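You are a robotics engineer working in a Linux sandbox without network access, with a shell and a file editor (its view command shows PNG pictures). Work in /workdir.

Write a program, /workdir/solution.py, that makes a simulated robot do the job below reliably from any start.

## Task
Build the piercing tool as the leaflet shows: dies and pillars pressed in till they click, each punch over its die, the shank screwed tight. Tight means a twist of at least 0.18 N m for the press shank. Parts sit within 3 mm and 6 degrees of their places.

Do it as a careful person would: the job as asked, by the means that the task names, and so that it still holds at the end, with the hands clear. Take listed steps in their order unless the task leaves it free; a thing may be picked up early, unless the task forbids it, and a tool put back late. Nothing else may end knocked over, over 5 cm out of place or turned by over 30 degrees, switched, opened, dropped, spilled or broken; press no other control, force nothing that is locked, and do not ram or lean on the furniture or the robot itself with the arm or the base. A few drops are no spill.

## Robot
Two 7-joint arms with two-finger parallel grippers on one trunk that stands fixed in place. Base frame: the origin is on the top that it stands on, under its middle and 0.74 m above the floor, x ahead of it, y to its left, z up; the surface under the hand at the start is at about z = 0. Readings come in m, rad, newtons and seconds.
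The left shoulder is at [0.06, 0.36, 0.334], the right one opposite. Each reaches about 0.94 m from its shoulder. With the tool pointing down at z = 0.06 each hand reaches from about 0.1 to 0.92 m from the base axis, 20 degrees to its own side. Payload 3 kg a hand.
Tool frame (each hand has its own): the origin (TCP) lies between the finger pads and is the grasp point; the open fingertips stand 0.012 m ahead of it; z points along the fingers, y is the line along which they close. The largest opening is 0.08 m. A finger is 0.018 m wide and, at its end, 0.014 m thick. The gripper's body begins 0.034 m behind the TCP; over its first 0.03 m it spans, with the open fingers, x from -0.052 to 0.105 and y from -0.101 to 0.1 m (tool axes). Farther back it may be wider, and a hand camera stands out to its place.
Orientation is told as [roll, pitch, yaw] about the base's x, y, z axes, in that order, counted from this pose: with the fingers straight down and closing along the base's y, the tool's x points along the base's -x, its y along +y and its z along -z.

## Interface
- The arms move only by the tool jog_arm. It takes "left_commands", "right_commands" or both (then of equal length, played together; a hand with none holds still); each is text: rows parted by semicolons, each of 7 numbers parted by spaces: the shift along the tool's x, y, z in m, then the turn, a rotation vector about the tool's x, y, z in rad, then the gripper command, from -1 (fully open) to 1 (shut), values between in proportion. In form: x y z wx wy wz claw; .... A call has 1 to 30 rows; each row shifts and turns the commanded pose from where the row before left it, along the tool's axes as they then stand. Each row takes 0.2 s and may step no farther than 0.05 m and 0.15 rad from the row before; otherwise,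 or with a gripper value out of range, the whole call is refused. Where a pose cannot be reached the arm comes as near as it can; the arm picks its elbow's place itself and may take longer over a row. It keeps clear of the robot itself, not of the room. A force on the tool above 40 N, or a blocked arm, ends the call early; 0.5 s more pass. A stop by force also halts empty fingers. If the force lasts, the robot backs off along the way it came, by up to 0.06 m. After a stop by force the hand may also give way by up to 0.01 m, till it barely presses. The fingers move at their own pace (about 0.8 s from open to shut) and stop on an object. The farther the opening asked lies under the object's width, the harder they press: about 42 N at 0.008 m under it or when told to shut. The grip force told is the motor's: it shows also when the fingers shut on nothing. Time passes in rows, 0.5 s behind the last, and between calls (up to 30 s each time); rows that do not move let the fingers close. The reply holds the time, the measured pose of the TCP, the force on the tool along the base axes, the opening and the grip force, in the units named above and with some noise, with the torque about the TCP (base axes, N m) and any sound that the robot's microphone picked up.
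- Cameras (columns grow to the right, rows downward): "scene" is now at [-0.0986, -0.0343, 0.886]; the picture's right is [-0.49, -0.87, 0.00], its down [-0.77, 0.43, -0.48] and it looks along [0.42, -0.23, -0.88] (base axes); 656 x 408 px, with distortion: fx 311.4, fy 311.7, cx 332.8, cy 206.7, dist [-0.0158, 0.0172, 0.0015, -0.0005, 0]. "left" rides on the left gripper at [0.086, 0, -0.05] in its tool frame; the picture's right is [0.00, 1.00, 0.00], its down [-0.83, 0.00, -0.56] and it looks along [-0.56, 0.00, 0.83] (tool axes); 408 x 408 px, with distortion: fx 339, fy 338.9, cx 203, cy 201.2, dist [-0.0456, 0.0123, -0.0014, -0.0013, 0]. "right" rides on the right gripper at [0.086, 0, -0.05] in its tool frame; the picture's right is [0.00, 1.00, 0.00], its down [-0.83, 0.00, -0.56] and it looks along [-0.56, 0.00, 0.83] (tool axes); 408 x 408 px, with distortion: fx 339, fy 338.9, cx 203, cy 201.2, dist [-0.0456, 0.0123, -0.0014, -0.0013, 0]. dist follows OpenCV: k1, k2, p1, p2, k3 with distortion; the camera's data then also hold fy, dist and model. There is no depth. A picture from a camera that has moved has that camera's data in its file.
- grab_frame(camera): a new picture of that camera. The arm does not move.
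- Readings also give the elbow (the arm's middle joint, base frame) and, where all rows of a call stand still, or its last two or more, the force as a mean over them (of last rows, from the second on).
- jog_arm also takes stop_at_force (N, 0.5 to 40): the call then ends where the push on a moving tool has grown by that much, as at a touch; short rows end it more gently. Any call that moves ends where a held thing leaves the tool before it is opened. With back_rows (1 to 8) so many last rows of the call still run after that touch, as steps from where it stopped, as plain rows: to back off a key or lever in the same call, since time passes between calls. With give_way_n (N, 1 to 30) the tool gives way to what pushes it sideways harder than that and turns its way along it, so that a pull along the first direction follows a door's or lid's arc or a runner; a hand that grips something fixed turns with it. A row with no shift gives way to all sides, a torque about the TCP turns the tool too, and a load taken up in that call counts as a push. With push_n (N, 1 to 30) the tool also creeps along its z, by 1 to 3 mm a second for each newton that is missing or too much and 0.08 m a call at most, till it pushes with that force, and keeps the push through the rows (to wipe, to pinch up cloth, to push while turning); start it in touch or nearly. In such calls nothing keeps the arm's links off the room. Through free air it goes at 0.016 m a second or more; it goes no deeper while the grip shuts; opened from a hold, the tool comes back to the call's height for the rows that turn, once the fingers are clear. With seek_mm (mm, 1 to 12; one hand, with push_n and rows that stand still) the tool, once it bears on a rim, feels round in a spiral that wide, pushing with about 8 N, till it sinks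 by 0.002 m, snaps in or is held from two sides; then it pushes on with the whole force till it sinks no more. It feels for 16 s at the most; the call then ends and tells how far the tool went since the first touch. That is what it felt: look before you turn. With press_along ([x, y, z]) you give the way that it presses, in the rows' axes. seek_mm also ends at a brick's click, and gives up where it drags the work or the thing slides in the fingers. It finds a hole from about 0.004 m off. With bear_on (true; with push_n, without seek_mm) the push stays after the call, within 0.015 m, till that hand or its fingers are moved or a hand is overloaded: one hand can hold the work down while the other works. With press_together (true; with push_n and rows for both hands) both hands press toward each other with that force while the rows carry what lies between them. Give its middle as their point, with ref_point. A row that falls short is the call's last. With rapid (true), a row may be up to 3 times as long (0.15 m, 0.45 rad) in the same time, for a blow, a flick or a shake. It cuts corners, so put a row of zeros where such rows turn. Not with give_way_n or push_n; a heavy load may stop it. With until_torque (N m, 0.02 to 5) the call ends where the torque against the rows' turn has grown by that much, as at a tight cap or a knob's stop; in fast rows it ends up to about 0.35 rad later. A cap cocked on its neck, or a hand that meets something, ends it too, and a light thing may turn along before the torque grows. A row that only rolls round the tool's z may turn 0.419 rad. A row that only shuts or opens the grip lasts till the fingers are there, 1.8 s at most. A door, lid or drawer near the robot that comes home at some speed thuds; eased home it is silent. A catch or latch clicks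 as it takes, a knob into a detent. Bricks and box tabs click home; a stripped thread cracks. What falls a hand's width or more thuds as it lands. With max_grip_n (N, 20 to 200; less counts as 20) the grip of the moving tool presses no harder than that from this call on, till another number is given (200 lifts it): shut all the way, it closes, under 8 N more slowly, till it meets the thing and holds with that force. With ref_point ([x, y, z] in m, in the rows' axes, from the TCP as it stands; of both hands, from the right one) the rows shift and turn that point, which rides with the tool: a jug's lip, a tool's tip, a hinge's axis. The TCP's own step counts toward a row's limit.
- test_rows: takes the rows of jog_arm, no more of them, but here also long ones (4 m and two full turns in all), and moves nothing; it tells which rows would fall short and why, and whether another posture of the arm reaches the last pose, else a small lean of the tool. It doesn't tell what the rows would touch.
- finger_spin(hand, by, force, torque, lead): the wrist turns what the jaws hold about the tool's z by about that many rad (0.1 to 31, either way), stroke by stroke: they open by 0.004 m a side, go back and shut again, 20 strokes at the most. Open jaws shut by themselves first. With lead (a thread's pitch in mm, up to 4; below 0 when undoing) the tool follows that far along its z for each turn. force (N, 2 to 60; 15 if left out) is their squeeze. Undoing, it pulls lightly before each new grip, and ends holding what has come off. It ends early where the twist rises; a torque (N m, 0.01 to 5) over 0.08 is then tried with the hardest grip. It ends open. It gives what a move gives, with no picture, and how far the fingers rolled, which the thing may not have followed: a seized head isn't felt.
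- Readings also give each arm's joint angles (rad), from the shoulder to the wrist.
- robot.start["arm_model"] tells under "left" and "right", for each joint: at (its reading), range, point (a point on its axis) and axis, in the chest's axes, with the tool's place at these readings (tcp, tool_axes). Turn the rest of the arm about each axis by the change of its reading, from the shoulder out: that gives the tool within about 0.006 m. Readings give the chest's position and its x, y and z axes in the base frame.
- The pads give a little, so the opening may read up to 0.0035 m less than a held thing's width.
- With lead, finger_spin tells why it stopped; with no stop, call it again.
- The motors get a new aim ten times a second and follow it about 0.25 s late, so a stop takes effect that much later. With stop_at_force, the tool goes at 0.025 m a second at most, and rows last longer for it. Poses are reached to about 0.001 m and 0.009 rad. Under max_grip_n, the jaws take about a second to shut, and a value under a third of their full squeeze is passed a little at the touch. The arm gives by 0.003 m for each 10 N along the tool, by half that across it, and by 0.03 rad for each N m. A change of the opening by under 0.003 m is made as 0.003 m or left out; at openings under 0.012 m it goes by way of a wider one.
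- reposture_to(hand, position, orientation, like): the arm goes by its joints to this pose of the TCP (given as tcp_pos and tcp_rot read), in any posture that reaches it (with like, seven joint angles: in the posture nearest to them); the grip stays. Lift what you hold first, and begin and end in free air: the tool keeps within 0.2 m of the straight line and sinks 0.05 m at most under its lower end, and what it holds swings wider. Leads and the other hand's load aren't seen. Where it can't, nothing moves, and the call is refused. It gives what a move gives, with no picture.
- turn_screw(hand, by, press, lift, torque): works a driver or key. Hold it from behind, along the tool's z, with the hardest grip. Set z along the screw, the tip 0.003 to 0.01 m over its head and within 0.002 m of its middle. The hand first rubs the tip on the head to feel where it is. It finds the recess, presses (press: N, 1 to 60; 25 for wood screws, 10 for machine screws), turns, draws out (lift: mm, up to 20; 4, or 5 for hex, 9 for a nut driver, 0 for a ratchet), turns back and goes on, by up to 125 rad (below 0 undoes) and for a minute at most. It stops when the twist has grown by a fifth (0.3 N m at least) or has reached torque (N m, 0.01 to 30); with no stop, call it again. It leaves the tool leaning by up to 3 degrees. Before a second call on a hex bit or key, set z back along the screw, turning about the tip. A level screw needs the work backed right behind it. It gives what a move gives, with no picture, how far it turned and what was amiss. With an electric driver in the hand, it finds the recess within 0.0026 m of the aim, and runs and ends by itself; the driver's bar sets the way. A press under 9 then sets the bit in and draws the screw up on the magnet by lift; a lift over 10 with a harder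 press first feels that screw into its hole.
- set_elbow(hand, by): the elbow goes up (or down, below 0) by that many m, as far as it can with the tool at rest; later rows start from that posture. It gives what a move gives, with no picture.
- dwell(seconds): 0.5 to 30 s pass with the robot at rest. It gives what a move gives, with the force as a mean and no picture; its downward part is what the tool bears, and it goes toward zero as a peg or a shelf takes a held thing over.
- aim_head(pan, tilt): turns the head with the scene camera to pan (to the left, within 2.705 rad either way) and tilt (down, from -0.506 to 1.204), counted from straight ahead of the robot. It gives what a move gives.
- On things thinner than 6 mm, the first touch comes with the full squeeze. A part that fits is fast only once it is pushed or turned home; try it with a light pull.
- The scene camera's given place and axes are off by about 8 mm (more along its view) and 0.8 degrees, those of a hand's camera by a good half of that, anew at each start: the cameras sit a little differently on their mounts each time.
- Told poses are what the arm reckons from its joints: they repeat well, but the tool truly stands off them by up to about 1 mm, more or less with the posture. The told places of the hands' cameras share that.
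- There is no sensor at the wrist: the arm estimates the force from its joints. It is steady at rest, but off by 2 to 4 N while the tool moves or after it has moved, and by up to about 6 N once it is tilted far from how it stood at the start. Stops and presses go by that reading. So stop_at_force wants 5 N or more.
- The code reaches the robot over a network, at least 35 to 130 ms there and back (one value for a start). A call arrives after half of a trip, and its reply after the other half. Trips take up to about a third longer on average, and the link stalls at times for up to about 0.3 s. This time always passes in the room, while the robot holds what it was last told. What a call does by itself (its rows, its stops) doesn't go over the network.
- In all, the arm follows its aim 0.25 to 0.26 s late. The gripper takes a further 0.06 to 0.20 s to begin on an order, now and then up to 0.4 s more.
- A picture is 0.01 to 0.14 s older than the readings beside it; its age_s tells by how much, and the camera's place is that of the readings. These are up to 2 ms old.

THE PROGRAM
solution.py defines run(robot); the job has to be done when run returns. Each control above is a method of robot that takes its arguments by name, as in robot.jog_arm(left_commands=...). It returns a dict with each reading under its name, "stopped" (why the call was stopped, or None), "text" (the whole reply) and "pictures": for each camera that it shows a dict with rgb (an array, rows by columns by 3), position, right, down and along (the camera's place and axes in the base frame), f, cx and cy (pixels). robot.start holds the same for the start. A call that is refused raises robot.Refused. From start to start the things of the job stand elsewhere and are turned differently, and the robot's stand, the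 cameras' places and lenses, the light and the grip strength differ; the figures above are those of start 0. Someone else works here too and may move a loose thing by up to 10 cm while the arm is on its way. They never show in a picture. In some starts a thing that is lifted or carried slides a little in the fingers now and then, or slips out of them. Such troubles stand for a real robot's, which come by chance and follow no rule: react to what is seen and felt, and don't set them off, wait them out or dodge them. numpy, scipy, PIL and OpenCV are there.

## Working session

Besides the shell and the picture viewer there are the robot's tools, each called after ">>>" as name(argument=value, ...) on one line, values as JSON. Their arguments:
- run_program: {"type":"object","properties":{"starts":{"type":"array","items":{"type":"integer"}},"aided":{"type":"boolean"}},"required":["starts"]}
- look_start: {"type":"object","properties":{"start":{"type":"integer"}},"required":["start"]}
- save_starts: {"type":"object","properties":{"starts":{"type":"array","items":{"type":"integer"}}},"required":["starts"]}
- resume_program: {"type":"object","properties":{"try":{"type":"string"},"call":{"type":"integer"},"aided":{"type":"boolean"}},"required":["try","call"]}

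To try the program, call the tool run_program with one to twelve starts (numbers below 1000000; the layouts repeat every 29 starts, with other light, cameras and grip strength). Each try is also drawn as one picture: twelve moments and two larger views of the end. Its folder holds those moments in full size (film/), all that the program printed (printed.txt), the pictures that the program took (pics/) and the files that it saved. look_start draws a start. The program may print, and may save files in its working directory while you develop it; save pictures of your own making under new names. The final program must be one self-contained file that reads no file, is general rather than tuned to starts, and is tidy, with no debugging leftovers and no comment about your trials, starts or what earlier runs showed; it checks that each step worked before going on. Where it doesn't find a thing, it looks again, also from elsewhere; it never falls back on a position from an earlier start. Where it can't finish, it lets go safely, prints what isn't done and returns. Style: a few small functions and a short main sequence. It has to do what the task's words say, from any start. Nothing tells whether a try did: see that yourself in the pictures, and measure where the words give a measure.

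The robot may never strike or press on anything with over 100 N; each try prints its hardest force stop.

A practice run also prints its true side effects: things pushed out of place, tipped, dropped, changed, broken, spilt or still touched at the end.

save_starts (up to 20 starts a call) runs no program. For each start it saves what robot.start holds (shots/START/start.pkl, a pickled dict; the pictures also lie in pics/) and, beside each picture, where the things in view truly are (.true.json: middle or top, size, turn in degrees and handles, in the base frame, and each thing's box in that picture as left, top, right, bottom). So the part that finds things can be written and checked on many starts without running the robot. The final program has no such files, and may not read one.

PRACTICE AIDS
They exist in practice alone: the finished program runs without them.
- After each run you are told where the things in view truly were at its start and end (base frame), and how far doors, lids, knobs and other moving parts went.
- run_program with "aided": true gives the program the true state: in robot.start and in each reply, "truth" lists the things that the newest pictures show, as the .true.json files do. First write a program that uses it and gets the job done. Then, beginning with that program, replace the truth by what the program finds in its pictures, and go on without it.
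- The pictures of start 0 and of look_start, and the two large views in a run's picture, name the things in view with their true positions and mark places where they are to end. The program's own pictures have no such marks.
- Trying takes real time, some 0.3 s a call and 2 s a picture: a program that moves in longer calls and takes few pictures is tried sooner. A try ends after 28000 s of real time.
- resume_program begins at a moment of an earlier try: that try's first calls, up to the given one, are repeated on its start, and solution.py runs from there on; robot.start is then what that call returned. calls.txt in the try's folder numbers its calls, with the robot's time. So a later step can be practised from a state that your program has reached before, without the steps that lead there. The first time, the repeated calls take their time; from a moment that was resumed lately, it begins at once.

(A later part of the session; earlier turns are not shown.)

```bash
cd /workdir && cat src/10_shapes.py src/25_finding.py
```

```text
"""Builds the piercing tool in the leaflet's order, finding every part with the hand cameras.

Lengths are in metres, but for the shape tables (mm). A pose is a 4 x 4 matrix in the base frame.
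"""
from contextlib import suppress
from copy import copy
from dataclasses import dataclass, field
from functools import cache, cached_property
from itertools import islice, pairwise, product

import cv2
import numpy as np
from scipy.sparse.csgraph import dijkstra
from scipy.spatial.distance import cdist
from scipy.spatial.transform import Rotation

MM = 0.001
UP = np.array([0.0, 0.0, 1.0])
DOWN = np.diag([-1.0, 1.0, -1.0])
TURNS = np.arange(24) * np.pi / 12
SIGHT_STEPS = np.r_[np.geomspace(0.5, 25, 18), 30:200:5] * MM


class Trouble(Exception):
    """A step did not work."""


class Refusal(Trouble):
    """The robot would not make a move."""


# ---------------------------------------------------------------- poses

def rot_z(angle):
    c, s, o = np.cos(angle), np.sin(angle), np.zeros(np.shape(angle))
    return np.stack([c, -s, o, s, c, o, o, o, o + 1], -1).reshape(o.shape + (3, 3))


def rot_y(angle):
    c, s, o = np.cos(angle), np.sin(angle), np.zeros(np.shape(angle))
    return np.stack([c, o, s, o, o + 1, o, -s, o, c], -1).reshape(o.shape + (3, 3))


def pose_of(place=(0, 0, 0), axes=np.eye(3)):
    pose = np.eye(4)
    pose[:3, :3], pose[:3, 3] = axes, place
    return pose


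def nudge(six):
    """The pose of a shift and a rotation vector."""
    return pose_of(six[:3], Rotation.from_rotvec(six[3:]).as_matrix())


def raised(pose, height):
    return pose_of(UP * height) @ pose


def apply(pose, points):
    return np.asarray(points) @ pose[:3, :3].T + pose[:3, 3]


def unit(vectors):
    return vectors / (np.linalg.norm(vectors, axis=-1, keepdims=True) + 1e-12)


inv, norm = np.linalg.inv, np.linalg.norm


# ---------------------------------------------------------------- shapes

def block(length, width, foot, top, corner=5, x=0, bevel=1):
    return np.array([x, length / 2, width / 2, corner, bevel, foot, top]) * MM


def rod(diameter, foot, top, bevel=1, x=0):
    return block(diameter, diameter, foot, top, diameter / 2, x, bevel)


@dataclass
class Shape:
    """Upright blocks and rods. The first has the colour, and the holes (x, diameter), which go through or not."""
    colour: str
    solids: list
    holes: tuple = ()
    lead_in: float = 1
    through: bool = True
    berth: float = 0  # how far off the robot keeps by itself (m)
    smooth: tuple = (0, 0)  # the heights between which it shows no edge

    @property
    def height(self):
        return max(solid[6] for solid in self.solids)

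    @property
    def width(self):
        return 2 * self.solids[0][2]

    @property
    def round(self):
        return self.solids[0][1] == self.solids[0][3]


SHAPES = {
    "shoe": Shape("grey", [block(150, 84, 0, 20)], ((-52, 16.25), (-16, 24.3), (16, 18.3), (52, 16.25)), 1, False),
    "holder": Shape("green", [block(208, 56, 0, 24)], ((-78, 18), (-26, 18), (26, 16), (78, 10)), 0.7, False),
    "stripper": Shape("grey", [block(134, 40, 0, 10)], ((-52, 16.6), (-16, 14.6), (16, 8.6), (52, 16.6))),
    "punch plate": Shape("orange", [block(138, 50, 0, 16), rod(8, 15, 36)],
                         ((-52, 16.4), (-16, 14.2), (16, 8.2), (52, 16.4))),
    "large die": Shape("grey", [rod(24, 0, 19)], ((0, 14.4),), 0),
    "small die": Shape("grey", [rod(18, 0, 19)], ((0, 8.4),), 0),
    "pillar": Shape("grey", [rod(16, 0, 89.7), rod(11, 94, 94, 0)], smooth=(80, 93)),
    "collar": Shape("gold", [rod(26, 0, 12)], ((0, 16.7),)),
    "spring": Shape("blue", [rod(26, 0, 28, 0)], ((0, 16.7),)),
    "large punch": Shape("gold", [rod(20, 52, 62, 0.6), rod(14, 0, 52, 0)]),
    "small punch": Shape("gold", [rod(16, 52, 62, 0.6), rod(8, 0, 52, 0)]),
    "shank": Shape("grey", [rod(50, 0, 6, 0.6), rod(25, 5, 23), rod(25, 25, 36, 2)]),
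    "leaflet": Shape("grey", [block(420, 297, -4, 0)]),
    "far side": Shape("grey", [block(1200, 1200, 0, 270), block(140, 420, 0, 2, x=-670)]),
    "arm base": Shape("grey", [rod(140, 0, 140), block(130, 130, 0, 100, 30, -60), block(150, 190, 0, 30, 30, -80)],
                      berth=0.031),
    "flange": Shape("grey", [block(180, 192, 0, 18, 20, -65)]),
    "mast foot": Shape("grey", [rod(100, 0, 100), block(180, 50, 85, 125, 10, -12)]),
    "mast": Shape("grey", [block(650, 40, 0, 900, x=-300)]),  # with the room behind it, a dead end for an arm
}


@dataclass(eq=False)
class Thing:
    kind: str
    pose: np.ndarray

    @property
    def shape(self):
        return SHAPES[self.kind]

    @property
    def place(self):
        return self.pose[:3, 3]

    @property
    def middle(self):
        return apply(self.pose, UP * self.shape.height / 2)

    @property
    def top(self):
        return apply(self.pose, rims(self.kind)[:, :3])[:, 2].max()

    @property
    def reversed(self):
        """The pose with the ends changed over."""
        return self.pose @ pose_of(UP * self.shape.height, DOWN)

    @property
    def lying(self):
        return abs(self.pose[2, 2]) < 0.9

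    @property
    def headed(self):
        """Whether a turn about the vertical shows."""
        return self.lying or not self.shape.round

    @property
    def face(self):
        """Which solid shows the colour: the first, but a standing pillar's sides only mirror the top."""
        return int(self.kind == "pillar" and not self.lying)

    def distance(self, points, hollow=False):
        """Signed distance of points from the thing's surface, with its holes open if hollow."""
        x, y, z = np.moveaxis(apply(inv(self.pose), points), -1, 0)
        nearest = np.inf
        for centre, half_x, half_y, corner, bevel, foot, top in self.shape.solids:
            flat = corner_distance(abs(x - centre) - half_x + corner, abs(y) - half_y + corner) - corner
            for hole_x, diameter in self.shape.holes if hollow else ():
                flat = np.maximum(flat, diameter / 2 * MM - np.hypot(x - hole_x * MM, y))
            tall = np.maximum(foot - z, z - top)
            nearest = np.minimum(nearest, np.maximum(corner_distance(flat, tall), (flat + tall + bevel) / np.sqrt(2)))
        return nearest


def corner_distance(a, b):
    return np.hypot(np.maximum(a, 0), np.maximum(b, 0)) + np.minimum(np.maximum(a, b), 0)


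def rim(solid, z, inset=0):
    """Points round a solid at one height, and the rim's direction at each."""
    centre, (half_x, half_y, corner) = solid[0], solid[1:4] - inset
    if half_x == corner:
        turn = rot_z(np.arange(36) * np.pi / 18)
        return turn[:, :, 0] * corner + [centre, 0, z], turn[:, :, 1]
    xs, ys = np.linspace(-1, 1, 24) * (half_x - corner), np.linspace(-1, 1, 12) * (half_y - corner)
    points = [(x, s * half_y, z) for x in xs for s in (1, -1)] + [(s * half_x, y, z) for y in ys for s in (1, -1)]
    return np.array(points) + [centre, 0, 0], np.repeat(np.eye(3)[:2], [48, 24], axis=0)


@cache
def rims(kind):
    """Points and directions of a kind's edges; a bevel has two."""
    shape, found = SHAPES[kind], []
    walls = [(solid, 1, (1, -1)) for solid in shape.solids]
    walls += [(np.r_[rod(size, 0, 0, shape.lead_in, x)[:5], shape.solids[0][5:]], -1, (1, -1)[:1 + shape.through])
              for x, size in shape.holes]
    for solid, inward, ends in walls:
        bevel = solid[4]
        for end, drop in product(ends, {0, bevel}):
            found.append(np.hstack(rim(solid, solid[5 + (end > 0)] - end * drop, inward * (bevel - drop))))
    found = np.unique(np.vstack(found), axis=0)
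    return found[(found[:, 2] <= shape.smooth[0] * MM) | (found[:, 2] >= shape.smooth[1] * MM)]


def edges(thing, eye, others=()):
    """Points and directions (in the thing's frame) of the edges that can be seen from eye."""
    local_eye, found = apply(inv(thing.pose), eye), [rims(thing.kind)]
    for centre, radius, _, corner, _, foot, top in thing.shape.solids:
        x, y = local_eye[0] - centre, local_eye[1]
        if radius == corner and np.hypot(x, y) > 1.5 * radius:
            for side, z in product((1, -1), np.arange(foot + 2 * MM, top - MM, max(2 * MM, (top - foot) / 18))):
                across = np.arctan2(y, x) + side * np.arccos(radius / np.hypot(x, y))
                found.append([centre + radius * np.cos(across), radius * np.sin(across), z, *UP])
    found = np.vstack(found)
    world = apply(thing.pose, found[:, :3])
    sight = world[:, None] + unit(eye - world)[:, None] * SIGHT_STEPS[:, None]
    near = [each for each in others if each is not thing and each.distance(sight[::8, ::4]).min() < 0.025]
    seen = np.all([each.distance(sight, hollow=True).min(1) > -0.02 * MM for each in (thing, *near)], axis=0)
    return found[seen, :3], found[seen, 3:]


# ---------------------------------------------------------------- finding things

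SEEN = 0.33  # the support at which a thing counts as being there
SHELVES = ("holder", "shoe", "stripper")  # what a part may come to lie on
TOPPLED = {  # how far from its foot a part that has fallen over is gripped (mm), and the tilts at which it may rest
    "large die": (23, 1.571), "small die": (23, 1.571, 0.75), "pillar": (60, 1.571), "spring": (25, 1.571),
    "large punch": (60, 1.513), "small punch": (60, 1.494)}


def find_leaflet(views):
    """The sheet that leans back from the robot, and the ground behind it, where other people's things lie."""
    def score(tries, _):
        points = sheet @ rot_z(-tries[:, 2]) + tries[:, None] * [1, 1, 0]
        return sum(view.at(view.colours["white"] - 3.0 * view.colours["wood"], points).sum(1) for view in views)

    lean = nudge([0, 0, 0.133, 1.06, 0, 0])
    sheet = apply(lean, np.mgrid[-0.2:0.201:0.05, -0.14:0.141:0.056, :1].reshape(3, -1).T)
    tries = np.random.default_rng(0).uniform([0.2, -0.5, -2.8], [0.9, 0.5, -0.35], (5000, 3))
    x, y, heading = evolve(tries, score, np.outer([0.03, 0.02, 0.01, 0.005, 0.002], [1, 1, 4]))
    foot = pose_of((x, y, 0), rot_z(heading))
    return [Thing("leaflet", foot @ lean), Thing("far side", foot @ pose_of((0, 0.69, 0), rot_z(np.pi / 2)))]


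def blobs(view, colour, known):
    """The convex outlines of a colour's patches, away from the known things."""
    taken = [cover(view, outline(view, thing, whole=True), 7) for thing in known if thing.shape.colour == colour]
    mask = (view.colours[colour] * view.free * (sum(taken) == 0)).astype(np.uint8)
    mask = cv2.morphologyEx(mask, cv2.MORPH_CLOSE, np.ones((3, 3)))
    outlines = cv2.findContours(mask, cv2.RETR_EXTERNAL, cv2.CHAIN_APPROX_SIMPLE)[0]
    return [cv2.convexHull(each).astype(np.float32) for each in outlines if cv2.contourArea(each) > 20]


@cache
def hull_points(kind, first, last):
    return np.vstack([rim(solid, z)[0] for solid in SHAPES[kind].solids[first:last + 1]
                      for z in np.linspace(*solid[5:], 2 + int((solid[6] - solid[5]) / 0.05))])


def outline(view, thing, whole=False):
    """The convex outline of the thing's coloured solid, or of all of it, as far as it is ahead of the camera."""
    points = apply(thing.pose, hull_points(thing.kind, *((0, 2) if whole else (thing.face, thing.face))))
    pixels = view.project(points[apply(inv(view.pose), points)[:, 2] > 0.01])
    return cv2.convexHull(pixels.astype(np.float32)) if len(pixels) else np.full((1, 1, 2), -99, np.float32)


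def cover(view, outline, spread=1):
    """The mask of what lies within an outline, drawn with a pen so many pixels wide."""
    mask = cv2.fillConvexPoly(np.zeros(view.image.shape[:2], np.uint8), outline.round().astype(np.int32), 1)
    return cv2.dilate(mask, np.ones((spread, spread)))


def overlap(a, b):
    shared = cv2.intersectConvexConvex(a, b)[0]
    return shared / (cv2.contourArea(a) + cv2.contourArea(b) - shared)


def resting(kind, tilt):
    """The pose of a thing that rests on the top at a tilt, with its coloured solid over the origin."""
    axes, centre = rot_y(tilt), SHAPES[kind].solids[0][5:].mean()
    return pose_of((-axes[0, 2] * centre, 0, -(rims(kind)[:, :3] @ axes[2]).min()), axes)


def guesses(view, kind, rest, known=()):
    """Ways for a thing to rest like this, somewhere, so that it explains a patch of its colour."""
    shape, found = SHAPES[kind], []
    height = apply(rest, UP * shape.solids[Thing(kind, rest).face][5:].mean())[2]
    for blob in blobs(view, shape.colour, known):
        centre, sides, angle = cv2.minAreaRect(view.ground(blob, height)[:, :2].astype(np.float32))
        turns = TURNS if Thing(kind, rest).lying else [0] if shape.round else [0, np.pi]
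        heading = np.radians(angle + 90 * (sides[1] > sides[0]))
        things = [Thing(kind, pose_of((*centre, 0), rot_z(heading + turn)) @ rest) for turn in turns]
        things = [thing for thing in things if overlap(outline(view, thing), blob) > 0.45]
        found += things if len(things) < 4 else sorted(things, key=lambda thing: -support([view], [thing]))[:4]
    return found


def tumbled(thing):
    """The thing as it is and, as a short one looks much alike whichever way it lies, in the other ways."""
    level = apply(thing.pose, rims(thing.kind)[:, :3])[:, 2].min()
    rests = [np.eye(4)] + [pose_of(axes=rot_z(turn)) @ resting(thing.kind, tilt)
                           for tilt in TOPPLED[thing.kind][1:] for turn in TURNS[::3]]
    return [copy(thing)] + [Thing(thing.kind, pose_of([*thing.middle[:2], level]) @ rest)
                            for rest in rests if thing.shape.height < 0.03]


def likeness(views, thing, others):
    """How well the thing's edges show in the views and its colour just fills its outline, from 0 to 1."""
    hits = shown = 0
    for view in views:
        patch, colour = outline(view, thing), view.colours[thing.shape.colour] * view.free
        hits += (cover(view, patch) * colour).sum()
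        shown += np.maximum(cover(view, patch) * view.free, cover(view, patch, 7) * colour).sum()
    return support(views, [thing], others) * min(hits / (shown + 1) / 0.6, 1)


def level_under(thing, known):
    """The height of what lies under a thing's middle: a plate, or else the top."""
    return max([0] + [each.top for each in known if each.kind in SHELVES
                      and each.distance([*thing.middle[:2], each.middle[2]]) < 0])


def find(views, kinds, known, fallen=False):
    """All things of these kinds that the views show besides the known ones, the surest first."""
    found, rests = [], [(kind, np.eye(4)) for kind in kinds if fallen or kind != "pillar"]
    rests += [(kind, resting(kind, tilt)) for kind in kinds if fallen for tilt in TOPPLED.get(kind, ())[1:]]
    levels = [0] + [each.top for each in known if fallen and each.kind in SHELVES]
    for view, (kind, rest), level in product(views, rests, levels):
        for thing in guesses(view, kind, raised(rest, level), known):
            if apart(view, thing, known) and level_under(thing, known) == level:
                align([view], [Body([thing])], known, (8, 4, 2))
                if likeness([view], thing, known) > 0.3 and not any(alike(thing, each[1]) for each in found):
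                    align(views, [Body([thing])], known, (6, 3))
                    found.append((likeness(views, thing, known), thing, view))
    chosen = []
    for score, thing, view in sorted(found, key=lambda each: -each[0]):
        if score > SEEN and apart(view, thing, chosen):
            chosen.append(thing)
    return chosen


def unrest(view, pose):
    """How much a lying pillar's sheen changes along it just inside its foot: little, unless that is the tapered end."""
    x, y, _ = apply(inv(pose), view.eye)
    arc = rot_z(np.arctan2(y, x) + np.linspace(-0.8, 0.8, 24))[..., 0] * SHAPES["pillar"].width / 2
    strip = sample(view.image, view.project(apply(pose, arc + np.arange(2.5, 10, 0.33)[:, None, None] * UP * MM)))
    return np.median(norm(strip[4:] - strip[:-4], axis=-1).mean(1))


def apart(view, thing, others):
    """Whether the thing stands in plain sight, and its patch in the view is none of the others'."""
    patch, sight = outline(view, thing), np.linspace(thing.middle, view.eye, 100)
    return all(each.distance(sight).min() > 0.003 and
               (each.shape.colour != thing.shape.colour or overlap(outline(view, each), patch) < 0.3) for each in others)


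def alike(a, b):
    axis = 2 if a.shape.round else 0
    return a.kind == b.kind and norm(a.place - b.place) < 0.006 and a.pose[:3, axis] @ b.pose[:3, axis] > 0.9
```

```bash
cd /workdir && cat src/60_looking.py; cat dev/trace.py; cat tmp/e3.py; cat dev/tools.py; cat dev/sum.sh dev/tr.sh dev/res.sh
```

```text
# ---------------------------------------------------------------- looking about

KIT = {"shoe": 1, "holder": 1, "large die": 1, "small die": 1, "pillar": 2, "collar": 2, "stripper": 1, "spring": 2,
       "punch plate": 1, "large punch": 1, "small punch": 1, "shank": 1}
LOOKOUTS = [(0.33, 0.5), (0.62, 0.45), (0.55, 0.15), (0.33, 0.22), (0.12, 0.14), (0.3, -0.05)]  # the left arm's


def look_at(rig, arm, place, distance, tilt=0, turns=TURNS[::2]):
    """A list with one view of a place, at a tilt from straight down; empty if the arm can't get there."""
    back = nudge([0, 0, 0, -tilt, 0, 0]) @ pose_of(-UP * distance) @ inv(arm.camera)
    tools, best = np.array([pose_of(place, rot_z(turn) @ DOWN) @ back for turn in turns]), Reach()
    for tool, extra in zip(tools, repeats(rig, arm, tools)):
        cost, posture = rig.stance(arm, [tool])
        best = min(best, Reach(cost + extra, arm, tool, posture))
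    with suppress(Trouble):
        if best.arm:
            rig.tried.append(best)
            rig.go(arm, best.posture)
            return [rig.look(arm)]
    return []


def look_closely(rig, place, *how):
    """The same with the nearer arm, or else with the other."""
    arm = rig.nearest(place)
    return look_at(rig, arm, place, *how) or look_at(rig, rig.other(arm), place, *how)


def look_everywhere(rig, offset=(0, 0)):
    return [view for arm in rig.arms for x, y in LOOKOUTS + np.array(offset)
            for view in look_at(rig, arm, (x, y * np.sign(arm.shoulder[1]), 0), 0.48)]


def missing(rig):
    known = [thing.kind for thing in rig.things] + [arm.load.kind for arm in rig.arms if arm.load]
    return [kind for kind, count in KIT.items() if known.count(kind) < count]


def take_stock(rig, views, fallen=False):
    """Adds those of the missing things that the views show, but for what has twice proved wrong."""
    def add(thing):
        if thing.kind in missing(rig) and sum(alike(thing, each) for each in rig.doubted) < 2:
            rig.things.append(thing)

    for thing in find(views, {"holder"} & set(missing(rig)), rig.around()):
        add(thing)
    for holder, (x, _) in product([thing for thing in rig.things if thing.kind == "holder"], SHAPES["holder"].holes):
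        pillar = Thing("pillar", holder.pose @ pose_of((x * MM, 0, 0.005)))
        aside = [view for view in views if norm((view.eye - pillar.place)[:2]) > 0.08]
        if not any(alike(pillar, thing) for thing in rig.things) and support(aside, [pillar], rig.around()) > SEEN:
            add(pillar)
    for thing in find(views, missing(rig), rig.around(), fallen):
        add(thing)


def doubt(rig, thing):
    """Forgets a thing that is not as thought; if it stands in the holder, that and the other pillar too."""
    base = next((each for each in rig.things if each.kind == "holder" and each.distance(thing.place) < 0), thing)
    rig.things = [each for each in rig.things if each is not base and base.distance(each.place) >= 0]
    rig.doubted.append(thing)
    rig.lost = thing.place


def survey(rig):
    """Raises both hands, then finds the leaflet, the cameras' errors and the kit."""
    for arm in rig.arms:
        rig.lift(arm, 0.4)
    for arm in sorted(rig.arms, key=lambda arm: -abs(arm.pose[1, 3])):
        rig.park(arm, np.array([0.4, 0, 0]))
    views = look_everywhere(rig)
    leaflet, far_side = find_leaflet(views)
    rig.frame += [leaflet, far_side]
    calibrate(views, find(views, ["shoe", "punch plate", "holder"], rig.frame), rig.frame)
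    align(views, [Body([leaflet], [0.015, 0.015, 0, 0, 0, 0.04])], reaches=(16, 10, 6, 3))
    take_stock(rig, views)
    if missing(rig):
        take_stock(rig, views + look_everywhere(rig, (0.06, 0.07)))
    rig.floor, rig.built = TRAVEL_FLOOR, [thing for thing in rig.things if thing.kind == "shoe"]


def look_round(rig, near):
    """Ever more views, never twice from the same side: first over a place, then round it, then everywhere."""
    turn = rig.dice.uniform(0, 2 * np.pi)
    for offset in [0.02 * rot_z(turn)[:, 0], *0.12 * rot_z(turn + TURNS[::8])[..., 0]]:
        yield look_closely(rig, near * [1, 1, 0] + offset, 0.42)
    yield look_everywhere(rig, 0.04 * rot_z(turn)[:2, 0])


def search(rig, kind):
    """Looks till a lost part, and what it has upset, is found. At last all is told anew, in case of a mix-up."""
    def add_finds():
        known = list(rig.things)
        take_stock(rig, views, fallen=True)
        for part in [thing for thing in rig.things if thing.lying and thing not in known]:
            inspect(rig, part)

    views = []
    for more in look_round(rig, rig.lost):
        if not views:
            review(rig, more)
        views += more
        add_finds()
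        if not missing(rig):
            return
    if kind in missing(rig):
        rig.things, rig.doubted = list(rig.built), []
        add_finds()
    if kind in missing(rig):
        raise Trouble(f"the {kind} is nowhere to be seen")


def inspect(rig, part):
    """Makes sure, from close by, that a fallen part is there, and how it lies."""
    views, others = look_closely(rig, part.middle, 0.24), rig.around(part)
    for sides in TURNS[[3, 4, 15, 16]], TURNS[[8, 9, 20, 21]]:
        views += look_closely(rig, part.middle, 0.26, 0.6, np.arctan2(*part.pose[1::-1, 2]) + sides)
    near = [each for each in find(views, [part.kind], others, fallen=True) if norm(each.middle - part.middle) < 0.06]
    twins = [twin for each in near[:1] + [part] for twin in tumbled(each)]
    for twin in twins if views else []:
        seek(views[0], Body([twin], [0.005, 0.005, 0, 0, 0, 0.2]), others)
        align(views, [Body([twin])], others, (5, 3))
    best = max(twins, key=lambda twin: likeness(views, twin, others))
    if likeness(views, best, others) < SEEN + 0.07:
        return doubt(rig, part)
    part.pose = best.pose
    if clearance(rig, part, part.pose) < 0.002:
        align(views, [Body([best], [0.003, 0.003, 0.008, 0.2, 0.2, 0.05])], others, (12, 8, 4, 2))
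        if likeness(views, best, others) > likeness(views, part, others) + 0.08:
            part.pose = best.pose
    if part.kind == "pillar" and part.lying:
        part.pose = min(part.pose, part.reversed, key=lambda pose: sum(unrest(view, pose) for view in views))


def review(rig, views):
    """Forgets the parts round the place of a mishap that the views no longer show where they stood."""
    for part in rig.loose(*set(GRIPS) - {"pillar"}):
        if norm((part.place - rig.lost)[:2]) < 0.15:
            seen = [spot(view, Body([copy(part)], [0.003, 0.003, 0, 0, 0, 0.03]), rig.around(part))
                    for view in views if in_view(view, [part], rig.around())]
            if max(seen, default=1) < SEEN:
                rig.things.remove(part)


def follow_tool(rig):
    """Finds the growing tool again after it has been moved."""
    host, others = rig.host, rig.around(*rig.built)
    for view in (view for views in look_round(rig, host.place) for view in views):
        fits = []
        for guess in [host, *guesses(view, host.kind, pose_of(UP * host.place[2]))]:
            if norm(guess.place - host.place) < 0.15 and guess.pose[:3, 0] @ host.pose[:3, 0] > 0:
                twins = [Thing(each.kind, guess.pose @ inv(host.pose) @ each.pose) for each in rig.built]
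                fits.append((spot(view, Body(twins), others + twins), twins))
        seen, twins = max(fits, key=lambda fit: fit[0])
        if seen > 0.45:
            for each, twin in zip(rig.built, twins):
                each.pose = twin.pose
            rig.strayed = False
            return
    raise Trouble(f"the {host.kind} is nowhere to be seen")


def tune_camera(rig, arm):
    """Finds a camera's place on its hand closely, by turning the hand over a plate."""
    def spin(plate):
        cost, postures, other = -0.3 * (plate.kind == "shoe"), [], rig.other(arm)
        for height, rolls in ((0.24, (1.3, -0.8, -2.9)), (0.15, (-2.9, -0.8, 1.3))):
            stances = [rig.stance(arm, [pose_of(plate.place * [1, 1, 0] + UP * height, rot_z(turn) @ DOWN)])
                       for turn in TURNS[::6]]
            extra, posture = min(stances, key=lambda stance: stance[0])
            if extra == np.inf:
                return np.inf, plate, []
            cost, postures = cost + extra, postures + [np.r_[posture[:6], roll] for roll in rolls]
        room = arm.room(np.array(postures), rig.frame, np.vstack(other.balls(other.parked(plate.place))))
        return cost + lack(room.min(), 0.02, 0.06), plate, postures

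    cost, plate, postures = min((spin(thing) for thing in rig.things if thing not in rig.built[1:]
                                 and not thing.shape.round), key=lambda choice: choice[0])
    views = []
    for posture in postures if cost < np.inf else []:
        with suppress(Trouble):
            rig.go(arm, posture)
            views.append(rig.look(arm))
    if len(views) > 2:
        calibrate(views, [plate], rig.around())
        arm.tuned = True




# ---- development trace (not part of the final program)
import pickle as _pickle, time as _time, re as _re, traceback as _tb
np.set_printoptions(suppress=True,linewidth=200)
_LOG=[];_RIG=[]
_OUT=open('trace.txt','w');_print=print
def print(*a,**k):
    _print(*a,file=_OUT,flush=True)
def _wrap(owner,name,after=None,before=None):
    f=owner[name] if isinstance(owner,dict) else getattr(owner,name)
    def g(*a,**k):
        if before: before(*a,**k)
        r=f(*a,**k)
        if after: after(r,*a,**k)
        return r
    if isinstance(owner,dict): owner[name]=g
    else: setattr(owner,name,g)
_N=[0]
def _call(r,rig,control,**k):
    _N[0]+=1;rep=rig.reply
    if control=='dwell' and not rep.get('heard'): return
    arm=rig.arms[k.get('hand','left' if 'left_commands' in k else 'right')=='right']
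    extra={q:v for q,v in rep.items() if not any(q.startswith(p) for p in('left','right','chest','head','text','time','truth','pictures','stops so','stopped in','hardest')) and v is not None}
    if 'stopped' in extra: extra['stopped']=_re.sub(r'; the commanded pose.*','',extra['stopped']).replace('the force on the tool changed by as much as was asked','force')
    if control=='reposture_to' and abs(arm.joints-k['like']).max()>.15: extra['OFF']=(arm.joints.round(2).tolist(),np.round(k['like'],2).tolist())
    if control=='finger_spin': extra['q']=arm.joints.round(2).tolist()
    foot=' foot %s'%((arm.pose@arm.load.pose)[:3,3]*1e3).round(1) if arm.load else ''
    print('    #%d %s %s t%.0f'%(_N[0],control[:3],arm.name[0],rep['time']),(arm.pose[:3,3]*1e3).round(1),'F',arm.force,'w%.1f'%(arm.opening*1e3)+foot,'sl%.2f'%arm.slack(arm.joints),extra or '')
_wrap(Rig,'call',_call)
def _look(rig,arm):
    rig.call('dwell',seconds=.5);r=rig.robot.grab_frame(camera=arm.name);_N[0]+=1;v=View(r['pictures'][arm.name],arm);v.n=len(_LOG);p=dict(r['pictures'][arm.name])
    p['rgb']=cv2.imencode('.png',np.asarray(p['rgb'],np.uint8))[1]
    _LOG.append(dict(call=_N[0],h=arm.name,pic=p,tool=arm.pose.copy(),camera=arm.camera,opening=arm.opening,mount=arm.mount.copy(),truth=r.get('truth'),things=[(t.kind,t.pose.copy()) for t in rig.things],frame=[(t.kind,t.pose.copy()) for t in rig.frame],built=[rig.things.index(t) for t in rig.built if t in rig.things],load=arm.load and (arm.load.kind,arm.load.pose.copy()),spots=[]))
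    return v
Rig.look=_look
def _spot(r,view,body,others=()):
    if _Q[0]: return
    print('   spot v%d'%view.n,body.things[0].kind,'%.2f'%r,(body.shift*1e3).round(1));_LOG[view.n]['spots']+=[(t.kind,t.pose.copy()) for t in body.things]
_Q=[0];_G=globals()
_wrap(_G,'spot',_spot)
def _cal(r,views,things,others):
    _Q[0]=0;print('  cal',[t.kind for t in things],{id(v.mount):(v.mount*1e3).round(1) for v in views}.values(),np.round([support([v],things[:1]) for v in views],2))
_wrap(_G,'calibrate',_cal,lambda *a:_Q.__setitem__(0,1))
_wrap(_G,'find',lambda r,*a,**k:r and print('  find',[(t.kind,round(float(likeness(a[0],t,a[2])),2),(t.place*1e3).round().tolist(),round(float(np.degrees(np.arccos(np.clip(t.pose[2,2],-1,1)))))) for t in r]))
_wrap(_G,'take_stock',lambda r,rig,v,**k:print('  missing',missing(rig)))
_wrap(_G,'fit',None,lambda rig,step,*a:print('==',step.kind,step.x,'call',_N[0],'cpu%.0f'%_time.process_time()))
_wrap(_G,'take',None,lambda rig,c:print('  take',c.take.arm.name,c.part.kind,(c.part.place*1e3).round(1),'slant %.2f'%np.arcsin(c.take.tool[2,0]),'cost %.1f+%.1f'%(c.take.cost,c.put.cost)))
for _n in('screw_again','plan_clearing','set_down','drag','press','inspect','search','follow_tool','withdraw'): _wrap(_G,_n,None,lambda *a,n=_n:print('  >>',n,'#%d'%_N[0]))
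_wrap(_G,'height_off',lambda r,*a:print('  seated %.1f'%(r*1e3)))
def _state(rig):
    return dict(arms=[{**vars(a),'load':a.load and (a.load.kind,a.load.pose)} for a in rig.arms],things=[(t.kind,t.pose) for t in rig.things],frame=[(t.kind,t.pose) for t in rig.frame],built=[rig.things.index(t) for t in rig.built if t in rig.things],rest={k:v for k,v in vars(rig).items() if k not in('arms','things','frame','built','robot','reply','tried','doubted','dice')},last=_LAST[:])
_STATES={};_LAST=[]
def _keep(key): _STATES[key]=_pickle.dumps(_state(_RIG[0]))
_wrap(Rig,'call',None,lambda rig,control,**k:_LAST.__setitem__(slice(None),[control,k]))
_wrap(Rig,'travel',None,lambda rig,arm,goal:setattr(rig,'dbg_goal',(arm.name,goal)))
_wrap(_G,'fit',None,lambda rig,*a:_N[0] in _STATES or _keep(_N[0]))
_wrap(Rig,'__init__',lambda r,rig,robot:_RIG.append(rig))
_init=Trouble.__init__
Trouble.__init__=lambda s,*a:(print('!! #%d'%_N[0],*a),_keep('T%d'%_N[0]),_init(s,*a))[2]
def _restore(rig,st):
    rig.things=[Thing(*t) for t in st['things']];rig.frame=[Thing(*t) for t in st['frame']];rig.built=[rig.things[i] for i in st['built']];vars(rig).update(st['rest']);rig.arms=[];rig.tried=[];rig.doubted=[];rig.dice=np.random.default_rng(0)
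    for d in st['arms']:
        a=Arm.__new__(Arm);vars(a).update(d);a.load=a.load and Thing(*a.load);rig.arms.append(a)
def _resume(folder,call):
    st=_pickle.loads(_pickle.load(open(f'/workdir/runs/{folder}/states.pkl','rb'))[call]);_N[0]=int(str(call).strip('T'))
    def init(rig,robot):
        rig.robot,rig.reply=robot,robot.start;_restore(rig,st);_RIG.append(rig)
    Rig.__init__=init;_G['survey']=lambda rig:None;del STEPS[:len(st['built'])-1]
_run=run
def run(robot):
    try: _run(robot)
    except Exception: print(_tb.format_exc());raise
    finally: _pickle.dump(_LOG,open('log.pkl','wb'));_pickle.dump(_STATES,open('states.pkl','wb'));print('end cpu%.0f'%_time.process_time());_OUT.close()
import sys; sys.path[:0]=['/workdir/dev']
from tools import *
S=pickle.load(open('runs/031_start25/states.pkl','rb'))
for key in S:
    if str(key)[0]!='T': continue
    rig=loadstate('031_start25',key);k=rig.last[1];a=rig.arms[k.get('hand','left' if 'left_commands' in k else 'right')=='right']
    o=rig.other(a);ob=np.vstack(o.balls(o.joints))
    def d(q):
        b=a.balls(q);return 'self %s base %d other %d frame %d'%([min(round(float(gap_between(b[i][3*(i==4):],b[j]))*1e3) for j in (0,1)) for i in (4,5,6)],gap_to_things(np.vstack(b[2:]),[t for t in rig.frame if t.kind=='arm base'])*1e3,gap_between(np.vstack(b[2:]),ob)*1e3,gap_to_things(np.vstack(b[2:]),[t for t in rig.frame if 'mast' in t.kind])*1e3)
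    print(key,rig.last[0][:3],a.name[0],a.joints.round(2),d(a.joints),'->',d(np.array(k['like'])) if 'like' in k else '')
import sys,pickle,json,glob,time; sys.path[:0]=['/workdir/dev','/workdir/tmp']
from lib import *
import lib
N={'die shoe':'shoe','black stripper plate':'stripper','blue die spring':'spring','orange punch plate':'punch plate','stripper collar':'collar','pillar and punch holder':'holder','guide pillar':'pillar','large die button':'large die','small die button':'small die','large piercing punch':'large punch','small piercing punch':'small punch','press shank':'shank'}
def overlay(v,things,scale=3,others=None):
    im=cv2.resize(v.rgb if hasattr(v,'rgb') else v.image.astype(np.uint8),None,fx=scale,fy=scale,interpolation=cv2.INTER_CUBIC)
    for t in things:
        p,_=edges(t,v.eye,things if others is None else others)
        if len(p):
            for u in v.project(apply(t.pose,p)):
                if np.abs(u).max()<2000: cv2.circle(im,tuple(np.round(((u+.5)*scale-.5)*4).astype(int)),4,(255,0,255),-1,cv2.LINE_AA,2)
    return im
def crop(v,im,c,w,scale=3):
    u=((v.project(np.array(c))+.5)*scale).astype(int);im=cv2.copyMakeBorder(im,w,w,w,w,0);u=np.clip(u,0,int(408*scale))
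    return im[u[1]:u[1]+2*w,u[0]:u[0]+2*w]
def save(name,ims,cols):
    ims=list(ims)
    while len(ims)%cols: ims.append(ims[0]*0)
    cv2.imwrite(name,np.vstack([np.hstack(ims[i:i+cols]) for i in range(0,len(ims),cols)])[...,::-1])
def true_things(truth):
    out=[]
    for t in truth:
        P=pose_of(t['centre'][:2]+[t['foot_top_z'][0]],rot_z(np.radians(t['yaw'])))
        if t['name'] in N and t['tilt']<5: out.append(Thing(N[t['name']],P))
    return out

class Stub:
    def __init__(s,**k): s.__dict__.update(k)
OFFSET=np.array([0,-.0423,-.0908])
def mkview(pic,tool,opening,mount):
    v=View(pic,Stub(mount=mount,pose=tool,opening=opening,camera=inv(pose_of(-OFFSET))));v.rgb=pic['rgb'];return v
def survey(s):
    d=pickle.load(open(f'/workdir/runs/007_start{s}/survey.pkl','rb'));M={'left':np.zeros(6),'right':np.zeros(6)};V=[]
    for w in d['views']:
        h,r=w['h'],w['read']
        V.append(mkview(w['pic'],pose_of(r[h+'_tcp_pos'],Rotation.from_euler('xyz',r[h+'_tcp_rot']).as_matrix()@DOWN),r[h+'_gripper_width'],M[h]))
    return V,M,d['truth']
FRAME=[Thing("mast foot", np.eye(4)), Thing("mast", pose_of((-0.007, 0, 0.11), rot_y(-0.2)))]+[Thing(k,pose_of((.06,y,0))) for y in(.36,-.36) for k in('arm base','flange')]
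KINDS=[k for k in list(SHAPES)[:12] if k!='pillar']
def loadlog(d):
    L=pickle.load(open(f'/workdir/runs/{d}/log.pkl','rb'))
    for e in L:
        p=dict(e['pic']);p['rgb']=cv2.imdecode(p['rgb'],1)
        v=View(p,Stub(mount=e['mount'].copy(),pose=e['tool'],opening=e['opening'],camera=e['camera']));v.rgb=p['rgb'];e['v']=v
        e['T']=[Thing(*t) for t in e['things']];e['S']=[Thing(*t) for t in e['spots']];e['F']=[Thing(*t) for t in e['frame']]
    return L
def show(d,ids,out,cols=3,w=200,scale=3,centre=None):
    L=loadlog(d);ims=[]
    for i in ids:
        e=L[i];v=e['v'];im=overlay(v,e['S'] or e['T'],scale)
        im=crop(v,im,apply(e['tool'],[0,0,.015]) if centre is None else centre,w,scale) if w else im
        ims.append(cv2.putText(np.ascontiguousarray(im),str(i),(3,16),0,.6,(255,255,0),2))
    save(out,ims,cols)
np.set_printoptions(suppress=True,linewidth=200,precision=4)
def loadstate(folder,key):
    st=pickle.loads(pickle.load(open(f'/workdir/runs/{folder}/states.pkl','rb'))[key]);rig=Rig.__new__(Rig)
    rig.things=[Thing(*t) for t in st['things']];rig.frame=[Thing(*t) for t in st['frame']];rig.built=[rig.things[i] for i in st['built']];vars(rig).update(st['rest']);rig.arms=[];rig.tried=[];rig.doubted=[];rig.dice=np.random.default_rng(0);rig.last=st['last']
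    for d in st['arms']:
        a=Arm.__new__(Arm);vars(a).update(d);a.load=a.load and Thing(*a.load);rig.arms.append(a)
    return rig
#!/bin/sh
# short account of the runs with this prefix
cd /workdir/runs; for d in $1*; do echo "--- $d"; grep -E "^!!|DROP|>> (sea|ins|dra|fol|set|pla|scr)|end cpu|leant|blocked|thud|crack|Error" $d/trace.txt | grep -v refused | sed -e 's/  */ /g' -e "s/\[[^]]*\] F \[[^]]*\]//" | cut -c1-110 | uniq | head -${2:-40} | tr '\n' ';'; echo; done
#!/bin/sh
# brief trace: tr.sh run [from-pattern] [extra egrep]
grep -E "^==|^!!|take|stopped|heard|seated|Error|DROP|  find|>> (sea|ins|dra|fol|set)${3:+|$3}" /workdir/runs/$1/trace.txt | grep -v refused | awk -v p="${2:-.}" '$0~p{f=1} f' | sed -e 's/  */ /g' -e "s/stopped in row [0-9]* ([a-z]* hand): //" -e 's/ -\?0\. / 0 /g' -e 's/ -\?0\. / 0 /g' -e "s/ sl[0-9.]* / /" -e "s/'stopped': //" -e 's/\.0,/,/g' | cut -c1-130
#!/bin/sh
# res.sh FOLDER CALL [extra.py]: build a solution that resumes from a saved state
cd /workdir; echo "_resume('$1',$2)" > tmp/_res.py; sh dev/build.sh dev/trace.py tmp/_res.py $3
```

```bash
cd /workdir && cat src/20_vision.py
```

```text
# ---------------------------------------------------------------- pictures and edge fitting

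class View:
    """A hand camera's picture, with the tool's pose at that moment."""

    def __init__(self, picture, arm):
        self.mount, self.tool, self.opening = arm.mount, arm.pose, arm.opening
        axes = camera_axes(picture)
        self.told = pose_of(arm.pose[:3, 3] - axes @ inv(arm.camera)[:3, 3], axes)
        self.lens = np.array([[picture["f"], 0, picture["cx"]],
                              [0, picture.get("fy", picture["f"]), picture["cy"]], [0, 0, 1]])
        self.dist = np.array(picture.get("dist", np.zeros(5)), float)
        self.image = cv2.GaussianBlur(np.asarray(picture["rgb"], np.float32), (0, 0), 0.7)

    @property
    def pose(self):
        return self.told @ nudge(self.mount)

    @property
    def eye(self):
        return self.pose[:3, 3]

    @cached_property
    def free(self):
        """1 where the fingers do not hide the picture."""
        mask = np.ones(self.image.shape[:2], np.float32)
        finger = np.array([(x, y + self.opening / 2, z) for x in (-0.01, 0.01)
                           for y, z in ((0.001, 0.013), (0.017, 0.013), (0.03, -0.03), (0.001, -0.03))])
        for side in (1, -1):
            corners = self.project(apply(self.tool, finger * [1, side, 1])).round().astype(np.int32)
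            cv2.fillConvexPoly(mask, cv2.convexHull(corners), 0)
        return mask

    def project(self, points):
        local = apply(inv(self.pose), points)
        straight = local[..., :2] / np.maximum(local[..., 2:], 0.01)
        x, y = np.moveaxis(straight.clip(-1.2, 1.2), -1, 0)
        (k1, k2, p1, p2, k3), r = self.dist, x * x + y * y
        gain = r * (k1 + r * (k2 + r * k3))
        bend = np.stack([x * gain + 2 * p1 * x * y + p2 * (r + 2 * x * x),
                         y * gain + 2 * p2 * x * y + p1 * (r + 2 * y * y)], -1)
        return (straight + bend) * np.diag(self.lens)[:2] + self.lens[:2, 2]

    def ground(self, pixels, z):
        """Where the pixels' rays meet the level z."""
        flat = cv2.undistortPoints(np.array(pixels, float).reshape(-1, 1, 2), self.lens, self.dist)[:, 0]
        rays = np.c_[flat, np.ones(len(flat))] @ self.pose[:3, :3].T
        return self.eye + rays * (z - self.eye[2]) / np.minimum(rays[:, 2:], -0.01)

    def at(self, mask, points):
        """A mask's values at the points; 0 outside the picture and behind the fingers."""
        return sample(mask * self.free, self.project(points), cv2.BORDER_CONSTANT)

    @cached_property
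    def colours(self):
        """A mask for each colour, judged against the wood's tint so that the light does not matter."""
        red, light, blue = np.moveaxis(np.log(cv2.GaussianBlur(self.image, (0, 0), 0.7) + 4), -1, 0)
        red, blue = red - light, blue - light
        woody = (abs(red - 0.22) < 0.22) & (abs(blue + 0.38) < 0.24)
        red, light, blue = (each - np.median(each[woody] if woody.any() else each) for each in (red, light, blue))
        grey = (abs(blue - 0.34) < 0.21) & (red > -0.4)
        return {"gold": (blue < -0.25) & (red < 0.3), "orange": red > 0.35, "green": (red < -0.35) & (blue < 0.2),
                "blue": blue > 0.55, "grey": grey, "white": grey & (light > 0), "wood": np.hypot(red, blue) < 0.12}


def camera_axes(picture):
    return Rotation.from_matrix(np.c_[picture["right"], picture["down"], picture["along"]]).as_matrix()


def sample(image, pixels, border=cv2.BORDER_REPLICATE):
    grid = pixels.astype(np.float32).reshape(len(pixels), -1, 2)
    values = cv2.remap(image, grid, None, cv2.INTER_LINEAR, borderMode=border)
    return values.reshape(pixels.shape[:-1] + image.shape[2:])


def plain(colours):
    """The contrast from which an edge between such colours is plain: less in the shade."""
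    return 4 + 0.2 * colours.mean(-1)


def shown_edges(view, thing, others):
    """The edge points (in the thing's frame) that the view shows, and their normals in the picture."""
    if abs(view.project(thing.middle) - view.lens[:2, 2]).max() < 2 * view.lens[0, 2]:
        points, directions = edges(thing, view.eye, others)
        if len(points):
            shown = view.at(1, apply(thing.pose, points)) > 0.99
            ends = view.project(apply(thing.pose, [points[shown], (points + 0.1 * MM * directions)[shown]]))
            return points[shown], unit(ends[1] - ends[0])[:, ::-1] * [1, -1]
    return np.zeros((0, 3)), np.zeros((0, 2))


def in_view(view, things, others):
    return sum(len(shown_edges(view, thing, others)[0]) for thing in things) > 50


def match_edges(view, thing, reach, others):
    """Seeks each edge of the thing up to reach pixels to its sides.

    Returns the edge points, the pixels found, the edges' normals and their contrast; None if few show.
    """
    points, normals = shown_edges(view, thing, others)
    if len(points) < 8:
        return None
    pixels, along = view.project(apply(thing.pose, points)), normals[:, ::-1] * [1, -1]
    steps = np.arange(-reach - 1, reach + 1.01, 0.25)
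    line = pixels[:, None] + steps[:, None] * normals[:, None]
    profile = np.mean([sample(view.image, line + k * along[:, None]) for k in (-1, 0, 1)], axis=0)
    slope, steps = norm(profile[:, 6:] - profile[:, :-6], axis=-1), steps[4:-4]
    before, here, after = slope[:, :-2], slope[:, 1:-1], slope[:, 2:]
    peaks = here * ((here >= before) & (here > after))
    best = np.arange(len(points)), np.argmax(peaks * np.exp(-(steps / reach) ** 2), axis=1)
    fraction = (after[best] - before[best]) / np.maximum(2 * (2 * here[best] - before[best] - after[best]), 1e-3)
    offsets = steps[best[1]] + 0.25 * np.clip(fraction, -1, 1)
    return points, pixels + offsets[:, None] * normals, normals, np.minimum(peaks[best] / plain(profile.mean(1)), 1) ** 2


def misfit(view, points, match):
    """How many pixels the points lie beside the edges found for them."""
    return ((view.project(points) - match[1]) * match[2]).sum(-1)


def support(views, things, others=()):
    """The share of the things' edges, by their length in the pictures, that the views bear out."""
    borne = shown = 0
    for view, thing in product(views, things):
        if match := match_edges(view, thing, 3, others):
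            points = apply(thing.pose, match[0])
            pixels, errors = view.project(points), misfit(view, points, match)
            weights = 1 / np.maximum(1 - cdist(pixels, pixels) / 2.5, 0).sum(1)
            borne, shown = borne + (weights * match[3]) @ np.exp(-(errors / 1.4) ** 2), shown + weights.sum()
    return borne / max(shown, 15)


class Body:
    """Things that move as one. play is how far they may well be off, along and about the frame's axes."""

    def __init__(self, things, play=None, frame=None):
        self.things, self.frame = things, pose_of(things[0].middle) if frame is None else frame
        self.play = np.array([0.006, 0.006, 0, 0, 0, 0.15 * things[0].headed] if play is None else play)
        self.within, self.shift = [inv(self.frame) @ thing.pose for thing in things], np.zeros(6)

    def move(self, shift):
        self.shift[:] = shift
        for thing, within in zip(self.things, self.within):
            thing.pose = self.frame @ nudge(shift) @ within


def evolve(tries, score, jitters):
    """The best of many tries, bred on over a few ever finer rounds."""
    dice = np.random.default_rng(0)
    for number, jitter in enumerate([*jitters, 0]):
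        best = tries[np.argsort(-score(tries, number))[:40]]
        tries = np.vstack([best, np.repeat(best, 15, axis=0) + dice.normal(0, 1, (600, best.shape[1])) * jitter])
    return tries[0]


def seek(view, body, others=()):
    """Moves the body, within its play, to where the view shows most of its edges."""
    def score(tries, number):
        moved = points @ Rotation.from_rotvec(-tries[:, 3:]).as_matrix() + tries[:, None, :3]
        pixels, across = view.project(apply(body.frame, moved)), normals * (4, 3, 2, 1)[number]
        one, other = sample(view.image, pixels + across), sample(view.image, pixels - across)
        return np.tanh(norm(one - other, axis=-1) / plain((one + other) / 2) / 1.2).mean(1) - 0.004 * ((tries / (body.play + 1e-9)) ** 2).sum(1)

    shown = [shown_edges(view, thing, others) for thing in body.things]
    points = np.vstack([apply(within, each[0]) for within, each in zip(body.within, shown)])
    normals = np.vstack([each[1] for each in shown])
    if len(points) >= 8:
        tries = np.random.default_rng(0).normal(0, 1, (2000, 6)) * np.linspace(0, 1.6, 2000)[:, None] * body.play
        body.move(evolve(tries, score, np.outer([0.2, 0.1, 0.04], body.play)))


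def leverage(frame, points, slopes):
    """How shifts along and turns about a frame's axes change the misfits."""
    return np.c_[slopes @ frame[:3, :3], np.cross(points - frame[:3, 3], slopes) @ frame[:3, :3]]


def improve(matches, bodies, mounts, scale):
    """One robust least-squares step on the bodies and the cameras' mounts. Misfits over scale pixels count little."""
    play = np.array([body.play for body in bodies] + [[0.005] * 3 + [0.008] * 3] * len(mounts))
    values = np.array([body.shift for body in bodies] + list(mounts))
    stiffness, pull = np.eye(play.size), (values / (play + 1e-9)).ravel()
    for i, view, thing, match in matches:
        points = apply(thing.pose, match[0])
        errors = misfit(view, points + 1e-5 * np.eye(4)[:, None, :3], match)
        slopes, levers = (errors[:3] - errors[3]).T / 1e-5, np.zeros((len(points), *play.shape))
        levers[:, i] = leverage(bodies[i].frame, points, slopes)
        for j in (j for j, mount in enumerate(mounts) if mount is view.mount):
            levers[:, len(bodies) + j] = -leverage(view.pose, points, slopes)
        levers = (levers * play).reshape(len(points), -1)
        weighed = levers.T * match[3] / (1 + (errors[3] / scale) ** 2)
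        stiffness, pull = stiffness + weighed @ levers, pull + weighed @ errors[3]
    values -= np.linalg.solve(stiffness, pull).reshape(play.shape) * play
    for body, shift in zip(bodies, values):
        body.move(shift)
    for mount, shift in zip(mounts, values[len(bodies):]):
        mount[:] = shift


def align(views, bodies, others=(), reaches=(5, 3, 2), mounts=()):
    """Moves the bodies, and mends the cameras' mounts, till the edges lie on those in the views."""
    for reach in reaches:
        matches = [(i, view, thing, match) for i, body in enumerate(bodies) for thing in body.things for view in views
                   if (match := match_edges(view, thing, reach, others))]
        for _ in range(3):
            improve(matches, bodies, mounts, reach / 3)


def spot(view, body, others=()):
    """Finds a body near where it is thought to be, and tells how well it shows there."""
    seek(view, body, others)
    align([view], [body], others, (3, 2))
    return support([view], body.things, others)


def calibrate(views, things, others):
    """Finds how the cameras truly sit on the hands, from things that several views show."""
    mounts, matches = list({id(view.mount): view.mount for view in views}.values()), []
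    for view, (i, thing) in product(views, enumerate(things)):
        twin, rest = Thing(thing.kind, thing.pose), [each for each in others if each is not thing]
        if spot(view, Body([twin], [0.01, 0.01, 0.004, 0, 0, 0.03]), rest) > 0.4:
            matches.append((i, view, thing, match_edges(view, twin, 2, rest)))
    bodies = [Body([thing]) for thing in things]
    for scale in (30, 15, 8, 4, 2):
        improve(matches, bodies, mounts, scale)
    align(views, bodies, others, (4, 2), mounts)
```

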